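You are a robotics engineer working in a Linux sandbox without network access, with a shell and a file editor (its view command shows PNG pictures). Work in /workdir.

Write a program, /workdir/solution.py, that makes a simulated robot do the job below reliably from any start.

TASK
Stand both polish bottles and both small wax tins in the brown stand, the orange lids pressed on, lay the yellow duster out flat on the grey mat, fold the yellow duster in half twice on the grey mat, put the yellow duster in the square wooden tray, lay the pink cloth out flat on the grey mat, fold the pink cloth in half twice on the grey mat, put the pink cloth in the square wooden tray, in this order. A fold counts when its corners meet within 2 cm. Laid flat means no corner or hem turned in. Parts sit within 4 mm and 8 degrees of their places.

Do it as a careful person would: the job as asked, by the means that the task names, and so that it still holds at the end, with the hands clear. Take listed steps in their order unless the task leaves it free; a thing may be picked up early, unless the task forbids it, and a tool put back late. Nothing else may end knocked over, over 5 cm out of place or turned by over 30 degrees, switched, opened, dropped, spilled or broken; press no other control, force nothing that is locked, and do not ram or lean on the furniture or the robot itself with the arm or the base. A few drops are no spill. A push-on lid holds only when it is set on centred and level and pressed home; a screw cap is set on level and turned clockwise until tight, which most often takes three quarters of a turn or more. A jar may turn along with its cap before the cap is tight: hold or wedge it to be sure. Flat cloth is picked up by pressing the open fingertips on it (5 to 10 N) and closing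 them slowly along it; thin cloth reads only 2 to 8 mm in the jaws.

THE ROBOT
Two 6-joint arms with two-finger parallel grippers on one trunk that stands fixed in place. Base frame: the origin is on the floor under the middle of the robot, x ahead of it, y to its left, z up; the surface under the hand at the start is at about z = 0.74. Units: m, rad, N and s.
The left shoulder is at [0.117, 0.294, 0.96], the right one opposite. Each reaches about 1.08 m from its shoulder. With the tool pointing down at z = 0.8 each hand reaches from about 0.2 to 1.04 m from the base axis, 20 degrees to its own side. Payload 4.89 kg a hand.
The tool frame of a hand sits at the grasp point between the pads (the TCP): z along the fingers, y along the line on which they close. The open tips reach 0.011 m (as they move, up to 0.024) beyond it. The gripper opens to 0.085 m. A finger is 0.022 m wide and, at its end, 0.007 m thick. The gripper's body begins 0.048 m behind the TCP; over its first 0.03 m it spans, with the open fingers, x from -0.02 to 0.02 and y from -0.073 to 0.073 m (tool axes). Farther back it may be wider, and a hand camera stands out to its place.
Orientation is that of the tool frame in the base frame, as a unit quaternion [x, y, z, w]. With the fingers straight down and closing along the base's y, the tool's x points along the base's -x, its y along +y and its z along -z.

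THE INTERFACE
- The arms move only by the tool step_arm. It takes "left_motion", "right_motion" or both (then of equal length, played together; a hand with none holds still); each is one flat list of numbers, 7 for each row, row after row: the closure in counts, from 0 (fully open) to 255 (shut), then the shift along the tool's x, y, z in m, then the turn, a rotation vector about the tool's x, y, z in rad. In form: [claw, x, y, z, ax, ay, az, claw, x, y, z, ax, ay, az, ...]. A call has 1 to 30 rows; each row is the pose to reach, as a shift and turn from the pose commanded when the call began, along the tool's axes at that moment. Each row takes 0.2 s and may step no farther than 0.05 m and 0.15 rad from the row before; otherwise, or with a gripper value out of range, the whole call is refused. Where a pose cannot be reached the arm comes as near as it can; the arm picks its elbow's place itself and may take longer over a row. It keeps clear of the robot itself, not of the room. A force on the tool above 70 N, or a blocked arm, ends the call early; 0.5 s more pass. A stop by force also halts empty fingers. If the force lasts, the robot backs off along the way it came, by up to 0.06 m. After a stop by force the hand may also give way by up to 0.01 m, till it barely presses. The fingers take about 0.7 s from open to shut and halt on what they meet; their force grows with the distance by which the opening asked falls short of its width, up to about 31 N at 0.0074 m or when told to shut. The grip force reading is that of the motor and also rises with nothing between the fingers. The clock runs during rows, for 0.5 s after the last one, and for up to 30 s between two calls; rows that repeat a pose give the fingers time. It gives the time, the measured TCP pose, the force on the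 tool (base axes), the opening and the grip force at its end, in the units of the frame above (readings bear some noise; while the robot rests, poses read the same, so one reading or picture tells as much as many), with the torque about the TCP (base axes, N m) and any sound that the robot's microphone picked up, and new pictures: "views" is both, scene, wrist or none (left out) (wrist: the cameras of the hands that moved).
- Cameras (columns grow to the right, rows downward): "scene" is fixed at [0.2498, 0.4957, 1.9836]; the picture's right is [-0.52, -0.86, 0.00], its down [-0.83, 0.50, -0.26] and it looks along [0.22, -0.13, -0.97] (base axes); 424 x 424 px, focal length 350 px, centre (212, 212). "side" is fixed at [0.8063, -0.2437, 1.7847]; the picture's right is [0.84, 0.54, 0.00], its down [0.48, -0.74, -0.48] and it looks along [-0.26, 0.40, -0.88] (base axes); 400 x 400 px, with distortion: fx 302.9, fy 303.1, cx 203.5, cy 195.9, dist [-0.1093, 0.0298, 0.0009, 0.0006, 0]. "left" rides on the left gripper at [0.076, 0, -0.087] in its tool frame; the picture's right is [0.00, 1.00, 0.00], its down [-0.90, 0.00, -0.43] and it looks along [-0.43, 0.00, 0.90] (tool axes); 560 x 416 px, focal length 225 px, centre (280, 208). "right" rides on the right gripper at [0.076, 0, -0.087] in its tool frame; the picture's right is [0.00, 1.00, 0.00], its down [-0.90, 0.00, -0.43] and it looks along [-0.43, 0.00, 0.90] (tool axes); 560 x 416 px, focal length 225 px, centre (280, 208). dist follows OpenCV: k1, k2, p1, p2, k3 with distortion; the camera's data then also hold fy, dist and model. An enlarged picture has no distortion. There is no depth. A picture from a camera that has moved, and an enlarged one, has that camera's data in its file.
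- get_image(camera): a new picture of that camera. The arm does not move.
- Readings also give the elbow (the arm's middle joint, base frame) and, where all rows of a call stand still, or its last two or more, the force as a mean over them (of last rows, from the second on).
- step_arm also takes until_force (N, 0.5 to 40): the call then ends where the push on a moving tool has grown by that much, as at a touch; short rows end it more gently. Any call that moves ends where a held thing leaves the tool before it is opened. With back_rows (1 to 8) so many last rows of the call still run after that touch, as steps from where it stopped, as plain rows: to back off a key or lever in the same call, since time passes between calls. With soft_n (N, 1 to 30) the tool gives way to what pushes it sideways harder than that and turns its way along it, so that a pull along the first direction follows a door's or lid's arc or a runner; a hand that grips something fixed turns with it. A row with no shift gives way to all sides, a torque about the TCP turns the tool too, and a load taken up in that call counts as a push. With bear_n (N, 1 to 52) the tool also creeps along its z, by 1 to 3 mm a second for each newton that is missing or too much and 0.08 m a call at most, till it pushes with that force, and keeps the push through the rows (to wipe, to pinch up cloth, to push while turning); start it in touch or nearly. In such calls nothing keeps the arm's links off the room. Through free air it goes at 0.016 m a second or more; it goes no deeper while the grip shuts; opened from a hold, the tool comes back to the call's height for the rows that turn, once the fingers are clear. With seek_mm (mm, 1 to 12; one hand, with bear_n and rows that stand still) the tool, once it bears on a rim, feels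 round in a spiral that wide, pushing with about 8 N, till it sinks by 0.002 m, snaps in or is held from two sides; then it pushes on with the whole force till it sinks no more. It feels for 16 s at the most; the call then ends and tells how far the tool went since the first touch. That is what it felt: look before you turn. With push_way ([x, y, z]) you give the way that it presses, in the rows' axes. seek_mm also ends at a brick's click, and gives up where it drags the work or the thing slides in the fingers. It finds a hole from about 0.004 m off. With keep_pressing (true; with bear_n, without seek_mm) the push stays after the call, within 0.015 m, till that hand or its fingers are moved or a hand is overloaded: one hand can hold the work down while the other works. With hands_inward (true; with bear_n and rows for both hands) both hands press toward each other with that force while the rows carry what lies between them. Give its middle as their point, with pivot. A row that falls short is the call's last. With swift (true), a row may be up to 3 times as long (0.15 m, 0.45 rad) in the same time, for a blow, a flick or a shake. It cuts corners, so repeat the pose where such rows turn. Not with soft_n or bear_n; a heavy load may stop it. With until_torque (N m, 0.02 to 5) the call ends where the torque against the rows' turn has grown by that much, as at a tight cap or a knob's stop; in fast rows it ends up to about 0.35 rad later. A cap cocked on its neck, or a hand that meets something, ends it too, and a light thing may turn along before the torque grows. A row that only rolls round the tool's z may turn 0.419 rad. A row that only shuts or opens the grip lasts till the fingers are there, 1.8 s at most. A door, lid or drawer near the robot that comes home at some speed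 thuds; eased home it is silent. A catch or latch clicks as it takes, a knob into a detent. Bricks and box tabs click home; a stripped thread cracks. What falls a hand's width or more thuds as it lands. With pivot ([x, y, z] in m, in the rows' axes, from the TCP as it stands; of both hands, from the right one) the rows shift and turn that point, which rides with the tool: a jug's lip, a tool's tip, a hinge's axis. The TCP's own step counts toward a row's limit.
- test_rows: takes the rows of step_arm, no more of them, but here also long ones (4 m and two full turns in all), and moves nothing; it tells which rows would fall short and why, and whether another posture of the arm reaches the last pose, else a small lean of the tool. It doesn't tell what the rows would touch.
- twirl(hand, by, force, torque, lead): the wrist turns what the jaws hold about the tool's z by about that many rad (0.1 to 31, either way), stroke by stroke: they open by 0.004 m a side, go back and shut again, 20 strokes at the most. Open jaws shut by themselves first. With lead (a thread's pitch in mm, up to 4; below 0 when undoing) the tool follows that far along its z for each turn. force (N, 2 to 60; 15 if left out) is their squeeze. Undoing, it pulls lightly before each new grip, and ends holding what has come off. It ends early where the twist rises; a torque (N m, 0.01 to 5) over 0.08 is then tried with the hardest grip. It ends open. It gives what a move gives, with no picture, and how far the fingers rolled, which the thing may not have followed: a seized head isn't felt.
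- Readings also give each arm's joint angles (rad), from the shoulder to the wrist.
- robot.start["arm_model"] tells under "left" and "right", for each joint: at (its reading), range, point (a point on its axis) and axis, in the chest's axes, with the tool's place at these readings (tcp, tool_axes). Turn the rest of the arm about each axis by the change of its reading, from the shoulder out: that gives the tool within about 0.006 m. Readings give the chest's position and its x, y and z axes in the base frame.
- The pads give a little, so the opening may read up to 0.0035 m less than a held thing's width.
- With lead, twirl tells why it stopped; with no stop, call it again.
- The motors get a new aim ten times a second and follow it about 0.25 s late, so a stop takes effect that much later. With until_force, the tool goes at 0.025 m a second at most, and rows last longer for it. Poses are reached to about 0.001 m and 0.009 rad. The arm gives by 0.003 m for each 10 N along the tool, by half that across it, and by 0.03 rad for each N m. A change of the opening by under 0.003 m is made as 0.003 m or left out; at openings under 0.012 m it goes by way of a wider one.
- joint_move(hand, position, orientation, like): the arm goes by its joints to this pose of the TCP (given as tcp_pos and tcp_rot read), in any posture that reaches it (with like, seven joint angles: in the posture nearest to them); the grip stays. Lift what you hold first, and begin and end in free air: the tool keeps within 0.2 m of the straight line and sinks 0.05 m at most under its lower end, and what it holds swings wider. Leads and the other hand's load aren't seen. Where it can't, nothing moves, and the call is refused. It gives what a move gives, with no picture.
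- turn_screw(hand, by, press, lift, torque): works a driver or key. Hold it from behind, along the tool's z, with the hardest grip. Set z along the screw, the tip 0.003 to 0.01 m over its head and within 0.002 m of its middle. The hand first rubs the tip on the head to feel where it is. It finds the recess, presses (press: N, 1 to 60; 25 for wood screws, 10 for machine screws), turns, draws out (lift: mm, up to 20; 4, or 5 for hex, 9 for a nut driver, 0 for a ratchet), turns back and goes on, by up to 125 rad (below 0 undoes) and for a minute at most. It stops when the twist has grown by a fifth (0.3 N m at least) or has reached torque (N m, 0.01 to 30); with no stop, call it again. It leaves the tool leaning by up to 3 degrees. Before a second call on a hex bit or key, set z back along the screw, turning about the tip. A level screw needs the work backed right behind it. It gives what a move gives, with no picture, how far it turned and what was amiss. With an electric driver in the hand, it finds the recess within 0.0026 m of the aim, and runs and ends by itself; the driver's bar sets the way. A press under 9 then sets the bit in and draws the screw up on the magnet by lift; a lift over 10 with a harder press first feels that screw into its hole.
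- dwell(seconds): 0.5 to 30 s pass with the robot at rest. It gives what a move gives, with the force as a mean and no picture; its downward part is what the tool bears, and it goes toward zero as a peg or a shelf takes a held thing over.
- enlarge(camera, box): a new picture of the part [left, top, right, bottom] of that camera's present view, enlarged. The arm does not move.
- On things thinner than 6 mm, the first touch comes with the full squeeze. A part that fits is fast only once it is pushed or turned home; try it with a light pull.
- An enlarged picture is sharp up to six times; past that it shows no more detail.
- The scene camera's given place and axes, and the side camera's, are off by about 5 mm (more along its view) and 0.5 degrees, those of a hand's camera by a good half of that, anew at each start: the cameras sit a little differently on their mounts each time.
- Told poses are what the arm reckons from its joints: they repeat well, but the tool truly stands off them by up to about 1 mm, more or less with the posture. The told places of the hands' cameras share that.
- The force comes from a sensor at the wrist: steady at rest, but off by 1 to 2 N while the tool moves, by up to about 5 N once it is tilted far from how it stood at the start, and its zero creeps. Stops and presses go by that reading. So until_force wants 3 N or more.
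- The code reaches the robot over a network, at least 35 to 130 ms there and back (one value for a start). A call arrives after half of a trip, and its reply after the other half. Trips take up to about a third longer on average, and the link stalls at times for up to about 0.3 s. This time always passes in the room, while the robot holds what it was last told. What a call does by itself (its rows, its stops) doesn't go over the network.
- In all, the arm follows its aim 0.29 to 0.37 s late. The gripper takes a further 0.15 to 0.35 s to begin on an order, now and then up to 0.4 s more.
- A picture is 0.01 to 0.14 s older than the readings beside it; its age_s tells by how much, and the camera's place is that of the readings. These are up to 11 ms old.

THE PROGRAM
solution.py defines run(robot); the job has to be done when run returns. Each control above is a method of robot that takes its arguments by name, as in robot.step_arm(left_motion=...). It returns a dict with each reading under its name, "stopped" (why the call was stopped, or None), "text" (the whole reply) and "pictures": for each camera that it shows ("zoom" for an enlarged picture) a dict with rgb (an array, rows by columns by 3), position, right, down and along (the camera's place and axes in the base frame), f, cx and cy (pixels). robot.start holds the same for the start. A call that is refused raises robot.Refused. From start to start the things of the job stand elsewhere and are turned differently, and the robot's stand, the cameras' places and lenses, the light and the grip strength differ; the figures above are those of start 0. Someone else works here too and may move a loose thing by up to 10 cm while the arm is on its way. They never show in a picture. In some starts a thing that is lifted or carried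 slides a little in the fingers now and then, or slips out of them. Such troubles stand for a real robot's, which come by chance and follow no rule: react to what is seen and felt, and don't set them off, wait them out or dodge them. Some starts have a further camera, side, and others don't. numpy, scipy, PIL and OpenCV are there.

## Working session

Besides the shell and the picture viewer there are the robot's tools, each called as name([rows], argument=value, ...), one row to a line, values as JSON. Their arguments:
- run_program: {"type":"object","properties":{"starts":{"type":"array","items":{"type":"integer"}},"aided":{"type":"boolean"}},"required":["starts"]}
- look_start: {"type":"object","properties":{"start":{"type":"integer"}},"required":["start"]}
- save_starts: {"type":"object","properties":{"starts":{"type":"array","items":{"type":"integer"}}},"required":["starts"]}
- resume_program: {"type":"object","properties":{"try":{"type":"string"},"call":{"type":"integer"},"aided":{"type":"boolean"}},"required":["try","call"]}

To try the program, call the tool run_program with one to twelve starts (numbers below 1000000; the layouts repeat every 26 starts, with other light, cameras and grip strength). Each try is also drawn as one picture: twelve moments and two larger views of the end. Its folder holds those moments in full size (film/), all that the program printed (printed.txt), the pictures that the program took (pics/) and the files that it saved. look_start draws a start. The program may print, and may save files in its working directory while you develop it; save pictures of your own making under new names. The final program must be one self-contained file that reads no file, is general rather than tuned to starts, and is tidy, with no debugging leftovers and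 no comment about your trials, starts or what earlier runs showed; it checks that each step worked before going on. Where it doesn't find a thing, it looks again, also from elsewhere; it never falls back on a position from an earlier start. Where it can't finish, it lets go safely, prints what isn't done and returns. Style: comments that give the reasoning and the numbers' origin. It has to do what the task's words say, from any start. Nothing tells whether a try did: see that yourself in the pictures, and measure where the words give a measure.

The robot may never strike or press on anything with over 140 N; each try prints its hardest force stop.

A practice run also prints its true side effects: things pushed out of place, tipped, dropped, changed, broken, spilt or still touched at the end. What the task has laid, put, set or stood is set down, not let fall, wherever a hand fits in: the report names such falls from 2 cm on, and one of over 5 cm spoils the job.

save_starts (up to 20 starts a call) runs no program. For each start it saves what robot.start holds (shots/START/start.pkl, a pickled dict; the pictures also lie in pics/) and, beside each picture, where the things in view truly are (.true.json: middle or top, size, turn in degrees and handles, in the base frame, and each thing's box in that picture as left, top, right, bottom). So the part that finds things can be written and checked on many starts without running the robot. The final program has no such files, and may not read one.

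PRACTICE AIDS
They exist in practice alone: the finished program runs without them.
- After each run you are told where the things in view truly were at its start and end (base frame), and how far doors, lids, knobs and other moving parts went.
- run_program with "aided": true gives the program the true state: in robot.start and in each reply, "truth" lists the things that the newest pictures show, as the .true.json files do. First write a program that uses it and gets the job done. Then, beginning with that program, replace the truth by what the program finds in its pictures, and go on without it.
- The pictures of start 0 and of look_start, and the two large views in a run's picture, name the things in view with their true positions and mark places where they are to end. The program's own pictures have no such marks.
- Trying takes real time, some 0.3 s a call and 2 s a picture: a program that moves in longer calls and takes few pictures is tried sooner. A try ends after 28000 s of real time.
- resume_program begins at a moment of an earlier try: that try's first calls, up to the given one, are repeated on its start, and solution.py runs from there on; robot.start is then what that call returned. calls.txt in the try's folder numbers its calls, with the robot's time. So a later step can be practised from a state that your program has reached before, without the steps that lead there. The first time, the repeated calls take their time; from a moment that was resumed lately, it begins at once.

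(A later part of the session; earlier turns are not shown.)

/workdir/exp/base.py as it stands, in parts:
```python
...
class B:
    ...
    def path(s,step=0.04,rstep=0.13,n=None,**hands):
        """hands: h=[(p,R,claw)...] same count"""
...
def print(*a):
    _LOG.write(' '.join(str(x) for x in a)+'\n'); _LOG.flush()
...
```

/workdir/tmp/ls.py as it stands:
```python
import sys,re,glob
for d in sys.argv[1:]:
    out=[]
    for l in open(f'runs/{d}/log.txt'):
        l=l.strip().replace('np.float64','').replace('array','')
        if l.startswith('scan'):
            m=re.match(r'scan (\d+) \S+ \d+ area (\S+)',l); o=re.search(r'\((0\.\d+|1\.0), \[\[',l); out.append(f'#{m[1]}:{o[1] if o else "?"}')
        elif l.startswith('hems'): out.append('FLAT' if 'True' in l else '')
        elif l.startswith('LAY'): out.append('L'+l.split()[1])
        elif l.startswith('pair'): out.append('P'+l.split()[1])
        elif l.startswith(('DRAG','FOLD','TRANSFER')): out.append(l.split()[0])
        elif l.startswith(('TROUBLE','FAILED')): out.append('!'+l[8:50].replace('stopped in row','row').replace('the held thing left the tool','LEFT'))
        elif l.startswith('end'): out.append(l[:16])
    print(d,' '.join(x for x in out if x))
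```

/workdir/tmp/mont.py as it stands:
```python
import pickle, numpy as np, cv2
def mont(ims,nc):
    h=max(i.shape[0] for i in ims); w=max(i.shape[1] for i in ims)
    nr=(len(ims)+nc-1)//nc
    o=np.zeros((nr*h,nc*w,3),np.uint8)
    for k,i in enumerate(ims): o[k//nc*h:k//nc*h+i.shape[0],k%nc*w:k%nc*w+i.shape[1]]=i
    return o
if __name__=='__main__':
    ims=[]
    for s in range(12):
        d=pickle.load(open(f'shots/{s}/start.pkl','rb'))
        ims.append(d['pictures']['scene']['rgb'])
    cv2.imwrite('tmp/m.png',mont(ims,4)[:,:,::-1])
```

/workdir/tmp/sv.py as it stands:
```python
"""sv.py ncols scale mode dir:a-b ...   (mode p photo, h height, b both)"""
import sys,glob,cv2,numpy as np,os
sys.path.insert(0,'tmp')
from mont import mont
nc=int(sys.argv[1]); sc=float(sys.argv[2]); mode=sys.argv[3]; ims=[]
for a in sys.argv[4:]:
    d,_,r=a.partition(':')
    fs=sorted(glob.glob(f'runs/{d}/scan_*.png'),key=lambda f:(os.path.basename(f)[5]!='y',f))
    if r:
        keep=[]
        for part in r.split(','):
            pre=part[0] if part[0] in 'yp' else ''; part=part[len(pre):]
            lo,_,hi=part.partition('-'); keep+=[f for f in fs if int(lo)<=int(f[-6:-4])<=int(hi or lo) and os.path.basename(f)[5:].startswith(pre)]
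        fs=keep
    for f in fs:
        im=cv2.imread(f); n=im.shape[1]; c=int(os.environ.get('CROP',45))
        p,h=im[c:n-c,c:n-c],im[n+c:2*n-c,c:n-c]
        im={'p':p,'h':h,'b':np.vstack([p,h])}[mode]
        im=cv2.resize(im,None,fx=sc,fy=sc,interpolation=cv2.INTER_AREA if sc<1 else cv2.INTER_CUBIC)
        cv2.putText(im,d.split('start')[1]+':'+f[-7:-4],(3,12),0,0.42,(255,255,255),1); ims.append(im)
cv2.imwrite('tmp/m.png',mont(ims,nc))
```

View /workdir/tmp/m.png

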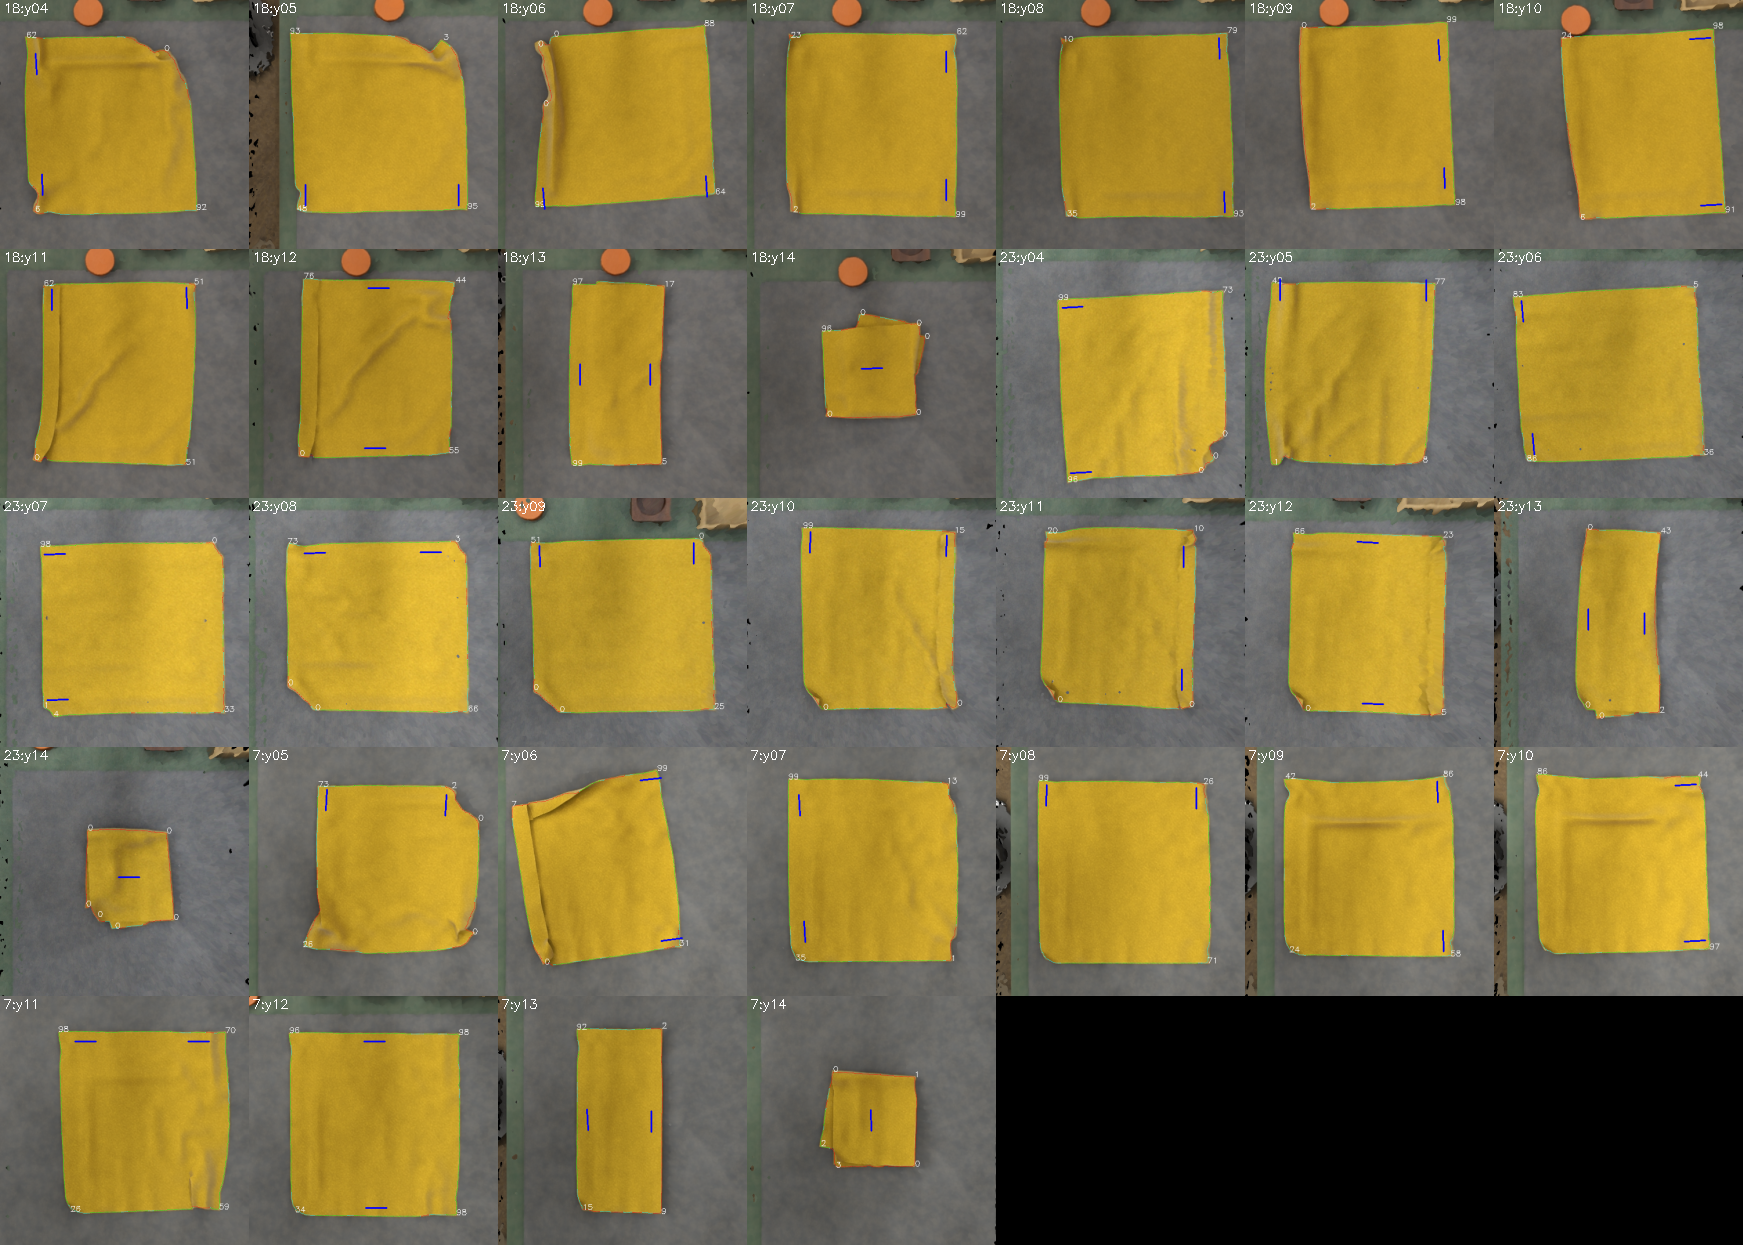

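```bash
cd /workdir && for s in 7 18 23 33; do echo == $s; sed -n '/^scan 12/,$p' runs/014_start$s/log.txt | grep -v 'touch\|bear\|stretch' | sed 's/np.float64//g; s/array//g' | cut -c1-250; done
```

```text
== 7
scan 12 507.7 1454 area 0.0911 [0.99, 1.0, 0.35, 0.98] (1.0, [[0.777, 0.103, 0.743], [0.499, 0.095, 0.762], [0.486, -0.213, 0.743], [0.782, -0.211, 0.743]])
  hems False [(0.273, (0.007), (0.0075), ([1. , 0.3])), (0.306, (0.009), (0.0052), ([0.3, 1. ])), (0.29, (0.002), (0.0054), ([1., 1.])), (0.31, (0.004), (0.005), ([1., 1.]))]
FOLD1 ((0.012256914811580533), ([1., 0.]), 0)
  shut 523.6 [((0.7435), (6.13), 0.0029), ((0.7436), (6.02), 0.0029)]
  lifted 525.1 [(0.0029, 4.3), (0.0029, 6.5)]
scan 13 549.2 1555 area 0.0463 [0.02, 0.1, 0.16, 0.93] (0.5, [[0.481, 0.157, 0.743], [0.48, 0.148, 0.764], [0.471, -0.158, 0.745], [0.481, -0.157, 0.743]])
FOLD2 ((-0.027870472915933142), ([ 0., -1.]), 0.4)
  shut 561.3 [((0.7488), (7.57), 0.0043), ((0.748), (7.08), 0.0035)]
  lifted 562.8 [(0.0043, 27.6), (0.0035, 27.6)]
scan 14 584.0 1708 area 0.0243 [0.01, 0.0, 0.04, 0.03, 0.0] (0.27, [[0.508, 0.06, 0.744], [0.509, 0.045, 0.766], [0.48, 0.025, 0.746], [0.505, 0.056, 0.743]])
TRANSFER 1 [ 0.5694 -0.0211  0.742  -0.0235  0.     -0.    ]
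  shut 598.2 [((0.7458), (9.69), 0.0064)]
  lifted 599.7 [(0.0064, 23.0)]
TRAY [{'name': 'yellow duster', 'centre': [0.835, -0.409, 0.76], 'corners': [[0.762, -0.352, 0.748], [0.763, -0.467, 0.749], [0.91, -0.479, 0.75], [0.897, -0.328, 0.761]], 'top_z': 0.789, 'own_corners': [[0.762, -0.352, 0.748], [0.774, -0.339, 0.766]
end 612.2 1813.958088874817
== 18
scan 12 503.2 1393 area 0.0788 [0.45, 0.56, 0.01, 0.78] (0.86, [[0.509, 0.427, 0.758], [0.751, 0.419, 0.751], [0.76, 0.125, 0.746], [0.526, 0.12, 0.747]])
  hems False [(0.256, (0.005), (0.0132), ([0.6, 0. ])), (0.302, (0.004), (0.0066), ([0. , 0.8])), (0.259, (0.004), (0.0064), ([0.8, 0.4])), (0.291, (0.008), (0.0105), ([0.4, 0.6]))]
FOLD1 ((-0.023871442779411778), ([1., 0.]), 0)
  shut 519.2 [((0.7438), (6.11), 0.0027), ((0.7435), (5.93), 0.0027)]
  lifted 520.8 [(0.0027, 8.0), (0.0027, 5.4)]
scan 13 544.3 1496 area 0.0495 [0.18, 0.05, 1.0, 0.99] (0.54, [[0.514, 0.441, 0.745], [0.577, 0.433, 0.743], [0.558, 0.125, 0.743], [0.516, 0.129, 0.747]])
FOLD2 ((-0.0010009128440806592), ([0., 1.]), 0.4)
  shut 560.6 [((0.7482), (6.95), 0.003), ((0.747), (7.37), 0.003)]
  lifted 562.1 [(0.003, 32.9), (0.0027, 4.9)]
scan 14 584.6 1662 area 0.0266 [0.0, 0.0, 0.0, 0.0, 0.98, 0.0] (0.31, [[0.551, 0.197, 0.743], [0.607, 0.179, 0.745], [0.6, 0.161, 0.743], [0.537, 0.191, 0.743]])
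TRANSFER 0 [0.6233 0.2548 0.742  1.5475 0.     0.    ]
  shut 600.5 [((0.7458), (8.68), 0.0042)]
  lifted 602.0 [(0.0042, 32.9)]
TRAY [{'name': 'yellow duster', 'centre': [0.887, -0.053, 0.758], 'corners': [[0.815, -0.134, 0.748], [0.949, -0.138, 0.767], [0.961, 0.01, 0.757], [0.817, 0.035, 0.748]], 'top_z': 0.785, 'own_corners': [[0.778, -0.037, 0.748], [0.867, -0.126, 0.751]
end 615.4 1784.504382133484
== 23
scan 12 483.3 1425 area 0.0811 [0.24, 0.06, 0.0, 0.68] (0.88, [[0.827, 0.142, 0.757], [0.607, 0.114, 0.764], [0.589, -0.175, 0.744], [0.832, -0.163, 0.75]])
  hems False [(0.237, (0.005), (0.0113), ([0.1, 0. ])), (0.302, (0.023), (0.0111), ([0. , 0.7])), (0.253, (0.003), (0.0072), ([0.7, 0.2])), (0.302, (0.008), (0.01), ([0.2, 0.1]))]
FOLD1 ((0.0317903640904984), ([1., 0.]), 0)
  shut 499.2 [((0.7443), (5.97), 0.0032), ((0.7437), (6.16), 0.0032)]
  lifted 501.4 [(0.0024, 27.6), (0.0028, 3.6)]
scan 13 525.4 1535 area 0.0427 [0.44, 0.03, 0.0, 0.0, 0.0] (0.48, [[0.591, 0.163, 0.747], [0.544, 0.14, 0.762], [0.547, -0.163, 0.762], [0.566, -0.149, 0.746]])
FOLD2 ((-0.07129761844575278), ([ 0., -1.]), 0.4)
  shut 540.8 [((0.7484), (6.43), 0.004), ((0.7466), (6.04), 0.0064)]
  lifted 542.3 [(0.004, 10.3), (0.0052, 3.4)]
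scan 14 565.1 1693 area 0.0230 [0.0, 0.01, 0.0, 0.0, 0.0, 0.0] (0.27, [[0.625, 0.078, 0.743], [0.579, 0.062, 0.767], [0.555, 0.042, 0.743], [0.587, 0.025, 0.75]])
TRANSFER 0 [ 0.6295 -0.011   0.742   1.5511  0.      0.    ]
  shut 581.4 [((0.7474), (10.09), 0.0036)]
  lifted 582.9 [(0.0036, 28.0)]
TRAY [{'name': 'yellow duster', 'centre': [0.892, -0.388, 0.766], 'corners': [[0.844, -0.286, 0.756], [0.823, -0.445, 0.773], [0.956, -0.425, 0.748], [0.961, -0.296, 0.748]], 'top_z': 0.815, 'own_corners': [[0.892, -0.271, 0.748], [0.842, -0.295, 0.7
end 595.6 1814.46777176857
== 33
scan 12 479.8 1518 area 0.0857 [0.26, 0.02, 0.23, 0.11] (0.93, [[0.712, -0.155, 0.744], [0.442, -0.154, 0.743], [0.428, 0.152, 0.743], [0.697, 0.158, 0.751]])
  hems False [(0.266, (0.005), (0.013), ([0. , 0.2])), (0.3, (0.009), (0.0124), ([0.2, 0.1])), (0.268, (0.003), (0.0126), ([0.1, 0.3])), (0.31, (0.01), (0.0135), ([0.3, 0. ]))]
FOLD1 ((-0.04656061541094192), ([1., 0.]), 0)
  shut 496.0 [((0.7442), (6.0), 0.0023), ((0.7434), (6.19), 0.0037)]
  lifted 497.5 [(0.0023, 25.8), (0.0023, 26.0)]
scan 13 522.0 1642 area 0.0478 [0.0, 0.0, 0.0, 0.48, 0.58] (0.53, [[0.501, -0.163, 0.743], [0.464, -0.147, 0.743], [0.477, 0.168, 0.743], [0.488, 0.149, 0.743]])
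FOLD2 ((0.08841429422062408), ([0., 1.]), 0.2)
  shut 547.9 [((0.7462), (6.71), 0.0039), ((0.7453), (6.63), 0.0037)]
  lifted 549.5 [(0.0039, 25.8), (0.0028, 4.2)]
scan 14 575.7 1824 area 0.0281 [0.23, 0.0, 0.0, 0.01, 0.11, 0.0] (0.32, [[0.585, -0.131, 0.746], [0.528, -0.095, 0.743], [0.488, -0.082, 0.743], [0.584, -0.106, 0.743]])
TRANSFER 0 [ 0.5782 -0.0284  0.742   1.5865 -0.      0.    ]
  shut 591.3 [((0.746), (9.73), 0.0108)]
  lifted 592.9 [(0.0097, 21.2)]
TRAY [{'name': 'yellow duster', 'centre': [0.836, -0.376, 0.76], 'corners': [[0.755, -0.421, 0.748], [0.888, -0.487, 0.748], [0.897, -0.301, 0.752], [0.794, -0.284, 0.779]], 'top_z': 0.797, 'own_corners': [[0.794, -0.456, 0.748], [0.794, -0.445, 0.75
end 605.5 1915.5693757534027
```

```bash
cd /workdir && python3 - <<'EOF'
import re,glob
# pinch statistics by action
for f in sorted(glob.glob('runs/014_*/log.txt')):
    act='one'; out=[]
    for l in open(f):
        l=l.strip().replace('np.float64','')
        if l.startswith('scan'): act='one'
        if l.startswith('pair'): act='P/'+l.split()[-1]
        if l.startswith('LAY'): act='L'+l.split()[1]
        if l.startswith('FOLD'): act=l.split()[0]
        if l.startswith('TRANS'): act='T'
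        if l.startswith('shut'):
            v=eval(l[l.index('['):]); out.append(act+':'+','.join('%d'%round(x[2]*1e4) for x in v))
        if l.startswith('lifted'):
            v=eval(l[l.index('['):]); out[-1]+='>'+','.join('%d'%round(x[0]*1e4) for x in v)
        if l.startswith('stretch'):
            out[-1]+='>'+','.join('%d'%round(float(x)*1e4) for x in re.findall(r'\]\), ([\d.]+)\)',l))
        if l.startswith('TROUBLE') and out: out[-1]+='!'
    print(f[9:-8],' '.join(out))
EOF
```

```text
start12 one:45>19 one:0>0! one:26>26 one:29>29 P/0:32,29>16,29>19,29 L4:0,45>0,26!!!
start13 one:44>39 one:28>23 one:28>23 one:12>7! one:28>21 one:28>28 one:32>21 one:32>32 one:32>23 one:28>21 one:0>0!
start14 one:65>32 one:29>29 P/0.4:29,29>22,29>22,29!!!!!!!!
start18 one:76>68 P/0.3:34,27>19,23>19,23 P/0:23,27>23,27>19,27 L4:23,34>19,27>19,27 L3:27,42>27,23>27,23! L2:42,46>30,42>30,42! L1:23,27>23,27>23,27 L0:34,0>27,0! FOLD1:27,27>27,27>27,27 FOLD2:30,30>30,27>30,27 T:42>42
start23 one:0>0! one:44>40 P/0:32,28>32,28>32,28 L0:44,32>20,32>20,28 L3:28,28>28,24>28,24 L2:68,24>68,24>72,24 L4:32,36>16,24>16,24 L1:28,28>28,28>28,28 L0:12,36>12,28! FOLD1:32,32>24,28>24,28 FOLD2:40,64>40,52>40,52 T:36>36
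start27 one:39>33 P/0.2:48,0>21,0! P/0.2:27,15>21,0! P/0.2:45,36>21,24>21,21 P/0:33,21>27,21>21,21 L3:24,39>24,24>24,24 L2:69,63>63,63!!!!!! FOLD1:0,0>0,0
start3 one:29>29 P/0.4:23,44>23,40>23,36 P/0.4:29,88>20,68>20,64 P/0:20,29>20,16>20,16 L2:32,0>29,0!!! L4:48,32>23,29>23,29 L3:32,29>29,29>29,29 L1:32,36>23,20>20,8!
start33 one:39>37 one:39>23 one:37>32 one:23>23 one:99>39 one:99>44 one:48>7! one:12>12! one:21>21 one:32>32 P/0:37,39>32,23>28,23 FOLD1:23,37>23,23>23,23 FOLD2:39,37>39,28>39,28 T:108>97
start4 one:36>21 P/0.4:32,25>21,25>21,25 P/0.4:36,21>25,21>25,21 one:11>8! one:15>15! one:32>32 one:32>25 P/0.4:32,47>21,21>0,21!!!!!
start5 one:0>0! one:0>0! one:24>24 P/0.4:24,41>19,41>19,41 P/0.4:19,0>19,0! P/0.3:19,12>19,12! one:12>12! P/0.3:29,29>29,29! one:41>36!!!
start7 one:29>23 P/0.4:29,29>23,29>23,29 P/0.3:23,29>23,23>23,20 P/0:20,23>20,23>17,23 L1:29,41>23,35>23,35 L3:29,29>29,29>29,29 L4:20,12>17,9! L2:0,29! L0:35,29>23,29>23,29 FOLD1:29,29>29,29>29,29 FOLD2:43,35>43,35>43,35 T:64>64
start9 one:28>28 P/0.4:44,23>44,23>44,23 one:37>32 P/0.4:39,55>23,28>23,28 P/0.2:39,23>28,23>21,23 L3:28,28>28,23>28,23 L0:28,32>23,32>23,32 L4:23,32>23,23>23,23 L1:28,39>23,37>23,37 FOLD1:0,28
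```

```bash
cd /workdir
python3 - <<'EOF'
import json,glob,cv2,sys,os
sys.path.insert(0,'tmp')
from mont import mont
def peeks(d):
    fs=[]
    for f in sorted(glob.glob(f'runs/{d}/pics/*_zoom.png')):
        j=json.load(open(f[:-4]+'.json'))
        if abs(j['f']-225*560/310)<40 and j['position'][2]<0.95: fs.append(f)
    return fs
fs=peeks('014_start23'); print([os.path.basename(f)[:3] for f in fs])
ims=[]
for f in fs[:18]:
    im=cv2.imread(f)[:, 110:450]; im=cv2.resize(im,None,fx=0.85,fy=0.85); cv2.putText(im,os.path.basename(f)[:3],(3,12),0,0.45,(255,255,255),1); ims.append(im)
cv2.imwrite('tmp/m.png',mont(ims,6))
EOF
```

```text
['137', '142', '165', '169', '190', '196', '218', '220', '222', '260', '263', '265', '325', '327', '348', '350']
```

View /workdir/tmp/m.png

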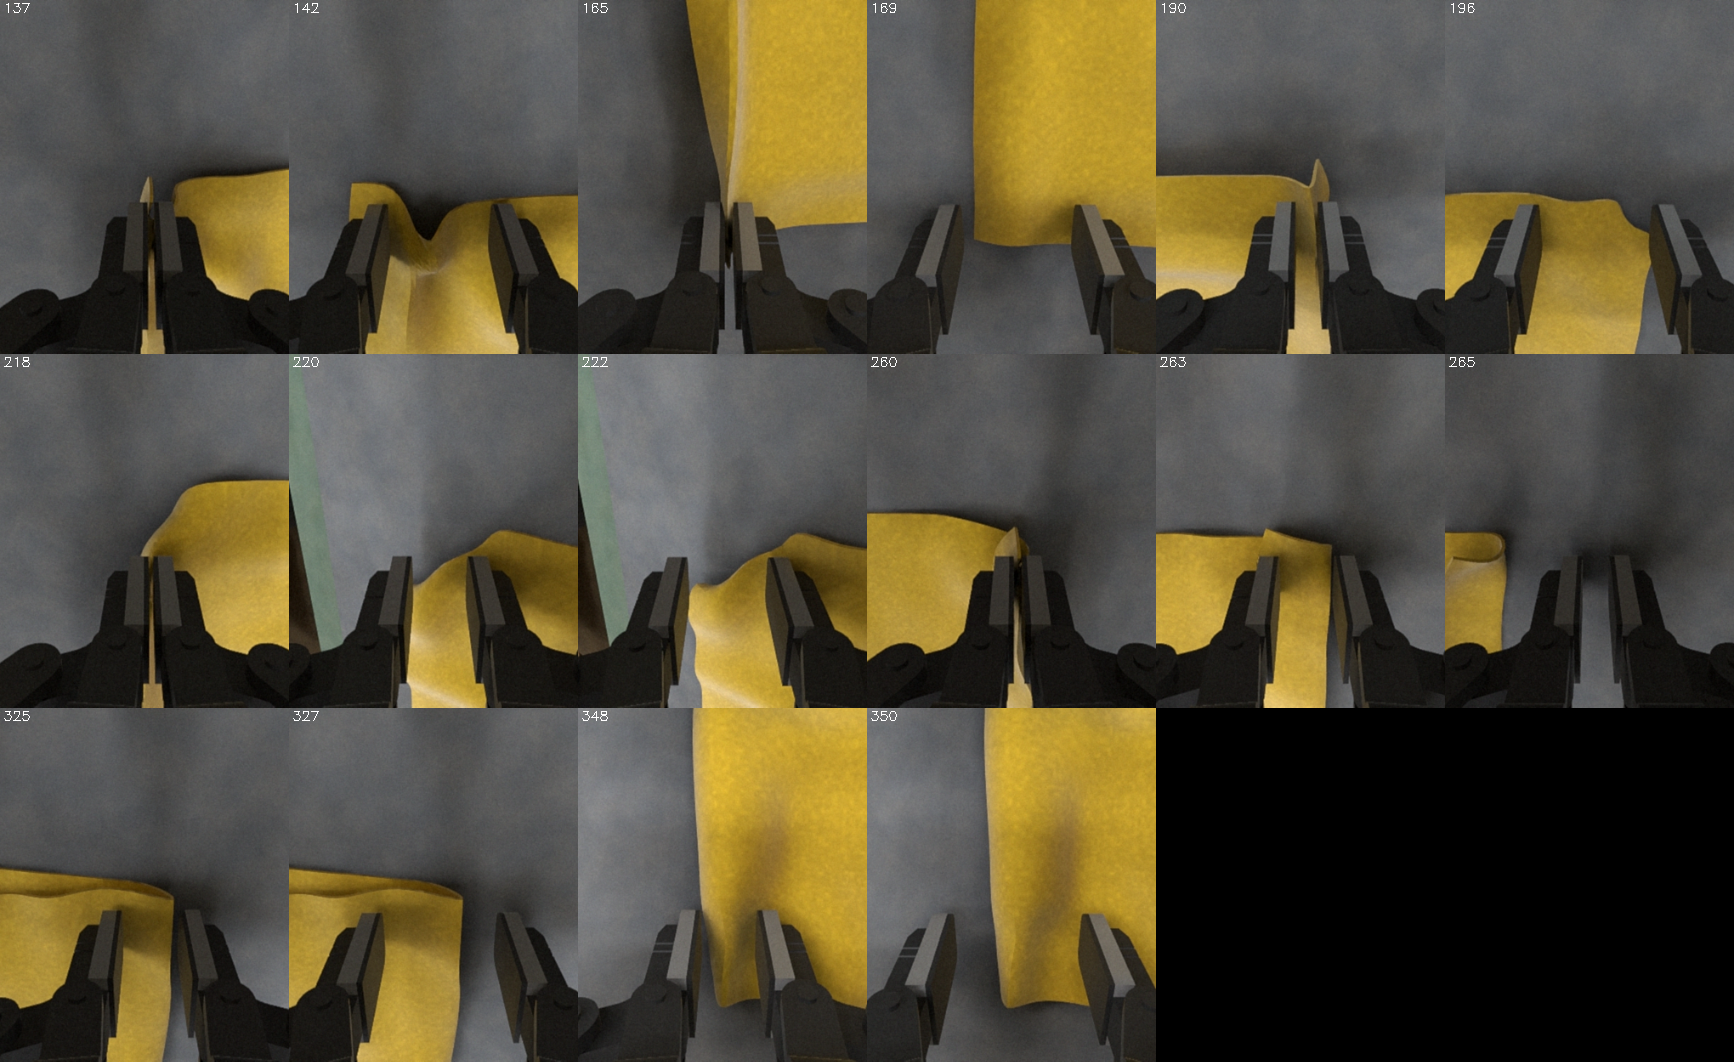

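```bash
cd /workdir && ls -la . src exp tmp && wc -l src/* exp/* && nproc && free -g
```

```text
.:
total 132
drwxr-xr-x 10 agent agent  4096 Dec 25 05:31 .
drwxr-xr-x 22 root  root   4096 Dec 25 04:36 ..
drwxr-xr-x  2 agent agent  4096 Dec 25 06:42 __pycache__
-rwxr-xr-x  1 agent agent   444 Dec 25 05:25 build.sh
drwxr-xr-x  2 agent agent  4096 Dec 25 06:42 exp
-rw-r--r--  1 agent agent     0 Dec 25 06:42 log.txt
drwxr-xr-x  2 agent agent  4096 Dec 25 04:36 pics
drwxr-xr-x 60 agent agent  4096 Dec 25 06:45 runs
drwxr-xr-x 28 agent agent  4096 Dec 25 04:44 shots
-rw-r--r--  1 agent agent 85615 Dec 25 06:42 solution.py
drwxr-xr-x  2 agent agent  4096 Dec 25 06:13 src
drwxr-xr-x  3 agent agent  4096 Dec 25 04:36 start0
drwxr-xr-x  2 agent agent  4096 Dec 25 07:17 tmp

exp:
total 64
drwxr-xr-x  2 agent agent 4096 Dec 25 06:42 .
drwxr-xr-x 10 agent agent 4096 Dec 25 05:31 ..
-rw-r--r--  1 agent agent 8289 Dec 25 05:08 base.py
-rw-r--r--  1 agent agent  402 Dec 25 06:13 c1.py
-rw-r--r--  1 agent agent 9167 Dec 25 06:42 c2.py
-rw-r--r--  1 agent agent 1474 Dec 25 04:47 e1.py
-rw-r--r--  1 agent agent 1310 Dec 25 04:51 e2.py
-rw-r--r--  1 agent agent 1867 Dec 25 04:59 e3.py
-rw-r--r--  1 agent agent 2564 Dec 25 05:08 e4.py
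-rw-r--r--  1 agent agent 1065 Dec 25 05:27 s1.py
-rw-r--r--  1 agent agent  170 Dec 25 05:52 s2.py
-rw-r--r--  1 agent agent 1133 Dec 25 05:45 s3.py

src:
total 96
drwxr-xr-x  2 agent agent  4096 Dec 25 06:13 .
drwxr-xr-x 10 agent agent  4096 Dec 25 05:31 ..
-rw-r--r--  1 agent agent  2050 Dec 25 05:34 00_head.py
-rw-r--r--  1 agent agent  6851 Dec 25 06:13 10_arms.py
-rw-r--r--  1 agent agent  8187 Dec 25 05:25 20_camera.py
-rw-r--r--  1 agent agent 12365 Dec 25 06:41 30_rig.py
-rw-r--r--  1 agent agent 18880 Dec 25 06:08 40_parts.py
-rw-r--r--  1 agent agent  9274 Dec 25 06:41 50_scan.py
-rw-r--r--  1 agent agent 18841 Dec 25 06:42 60_cloth.py

tmp:
total 2328
drwxr-xr-x  2 agent agent    4096 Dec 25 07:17 .
drwxr-xr-x 10 agent agent    4096 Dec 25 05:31 ..
-rw-r--r--  1 agent agent     906 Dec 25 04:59 col.py
-rw-r--r--  1 agent agent       0 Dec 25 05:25 log.txt
-rw-r--r--  1 agent agent     868 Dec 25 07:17 ls.py
-rw-r--r--  1 agent agent 2207333 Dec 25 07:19 m.png
-rw-r--r--  1 agent agent     256 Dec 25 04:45 m2.py
-rw-r--r--  1 agent agent     502 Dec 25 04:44 mont.py
-rw-r--r--  1 agent agent     498 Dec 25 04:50 mv.py
-rw-r--r--  1 agent agent   85615 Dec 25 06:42 sol.py
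-rw-r--r--  1 agent agent    1733 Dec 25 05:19 st.py
-rw-r--r--  1 agent agent     971 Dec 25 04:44 summ.py
-rw-r--r--  1 agent agent    1101 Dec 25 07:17 sv.py
-rw-r--r--  1 agent agent     718 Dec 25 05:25 t1.py
-rw-r--r--  1 agent agent     866 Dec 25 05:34 t2.py
-rw-r--r--  1 agent agent     736 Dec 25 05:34 t3.py
-rw-r--r--  1 agent agent     637 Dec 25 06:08 t4.py
-rw-r--r--  1 agent agent     609 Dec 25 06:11 t5.py
-rw-r--r--  1 agent agent    1057 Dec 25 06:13 t6.py
-rw-r--r--  1 agent agent     611 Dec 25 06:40 t7.py
-rw-r--r--  1 agent agent     805 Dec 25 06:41 t8.py
-rw-r--r--  1 agent agent    1546 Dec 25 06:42 t9.py
-rw-r--r--  1 agent agent     585 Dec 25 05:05 v3.py
-rw-r--r--  1 agent agent    1319 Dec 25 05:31 v8.py
-rw-r--r--  1 agent agent    1235 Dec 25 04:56 walls.py
    67 src/00_head.py
   143 src/10_arms.py
   165 src/20_camera.py
   238 src/30_rig.py
   348 src/40_parts.py
   166 src/50_scan.py
   337 src/60_cloth.py
   161 exp/base.py
    14 exp/c1.py
   197 exp/c2.py
    20 exp/e1.py
    17 exp/e2.py
    29 exp/e3.py
    39 exp/e4.py
    25 exp/s1.py
     8 exp/s2.py
    24 exp/s3.py
  1998 total
2
               total        used        free      shared  buff/cache   available
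Mem:               3           0           3           0           0           3
Swap:              0           0           0
```

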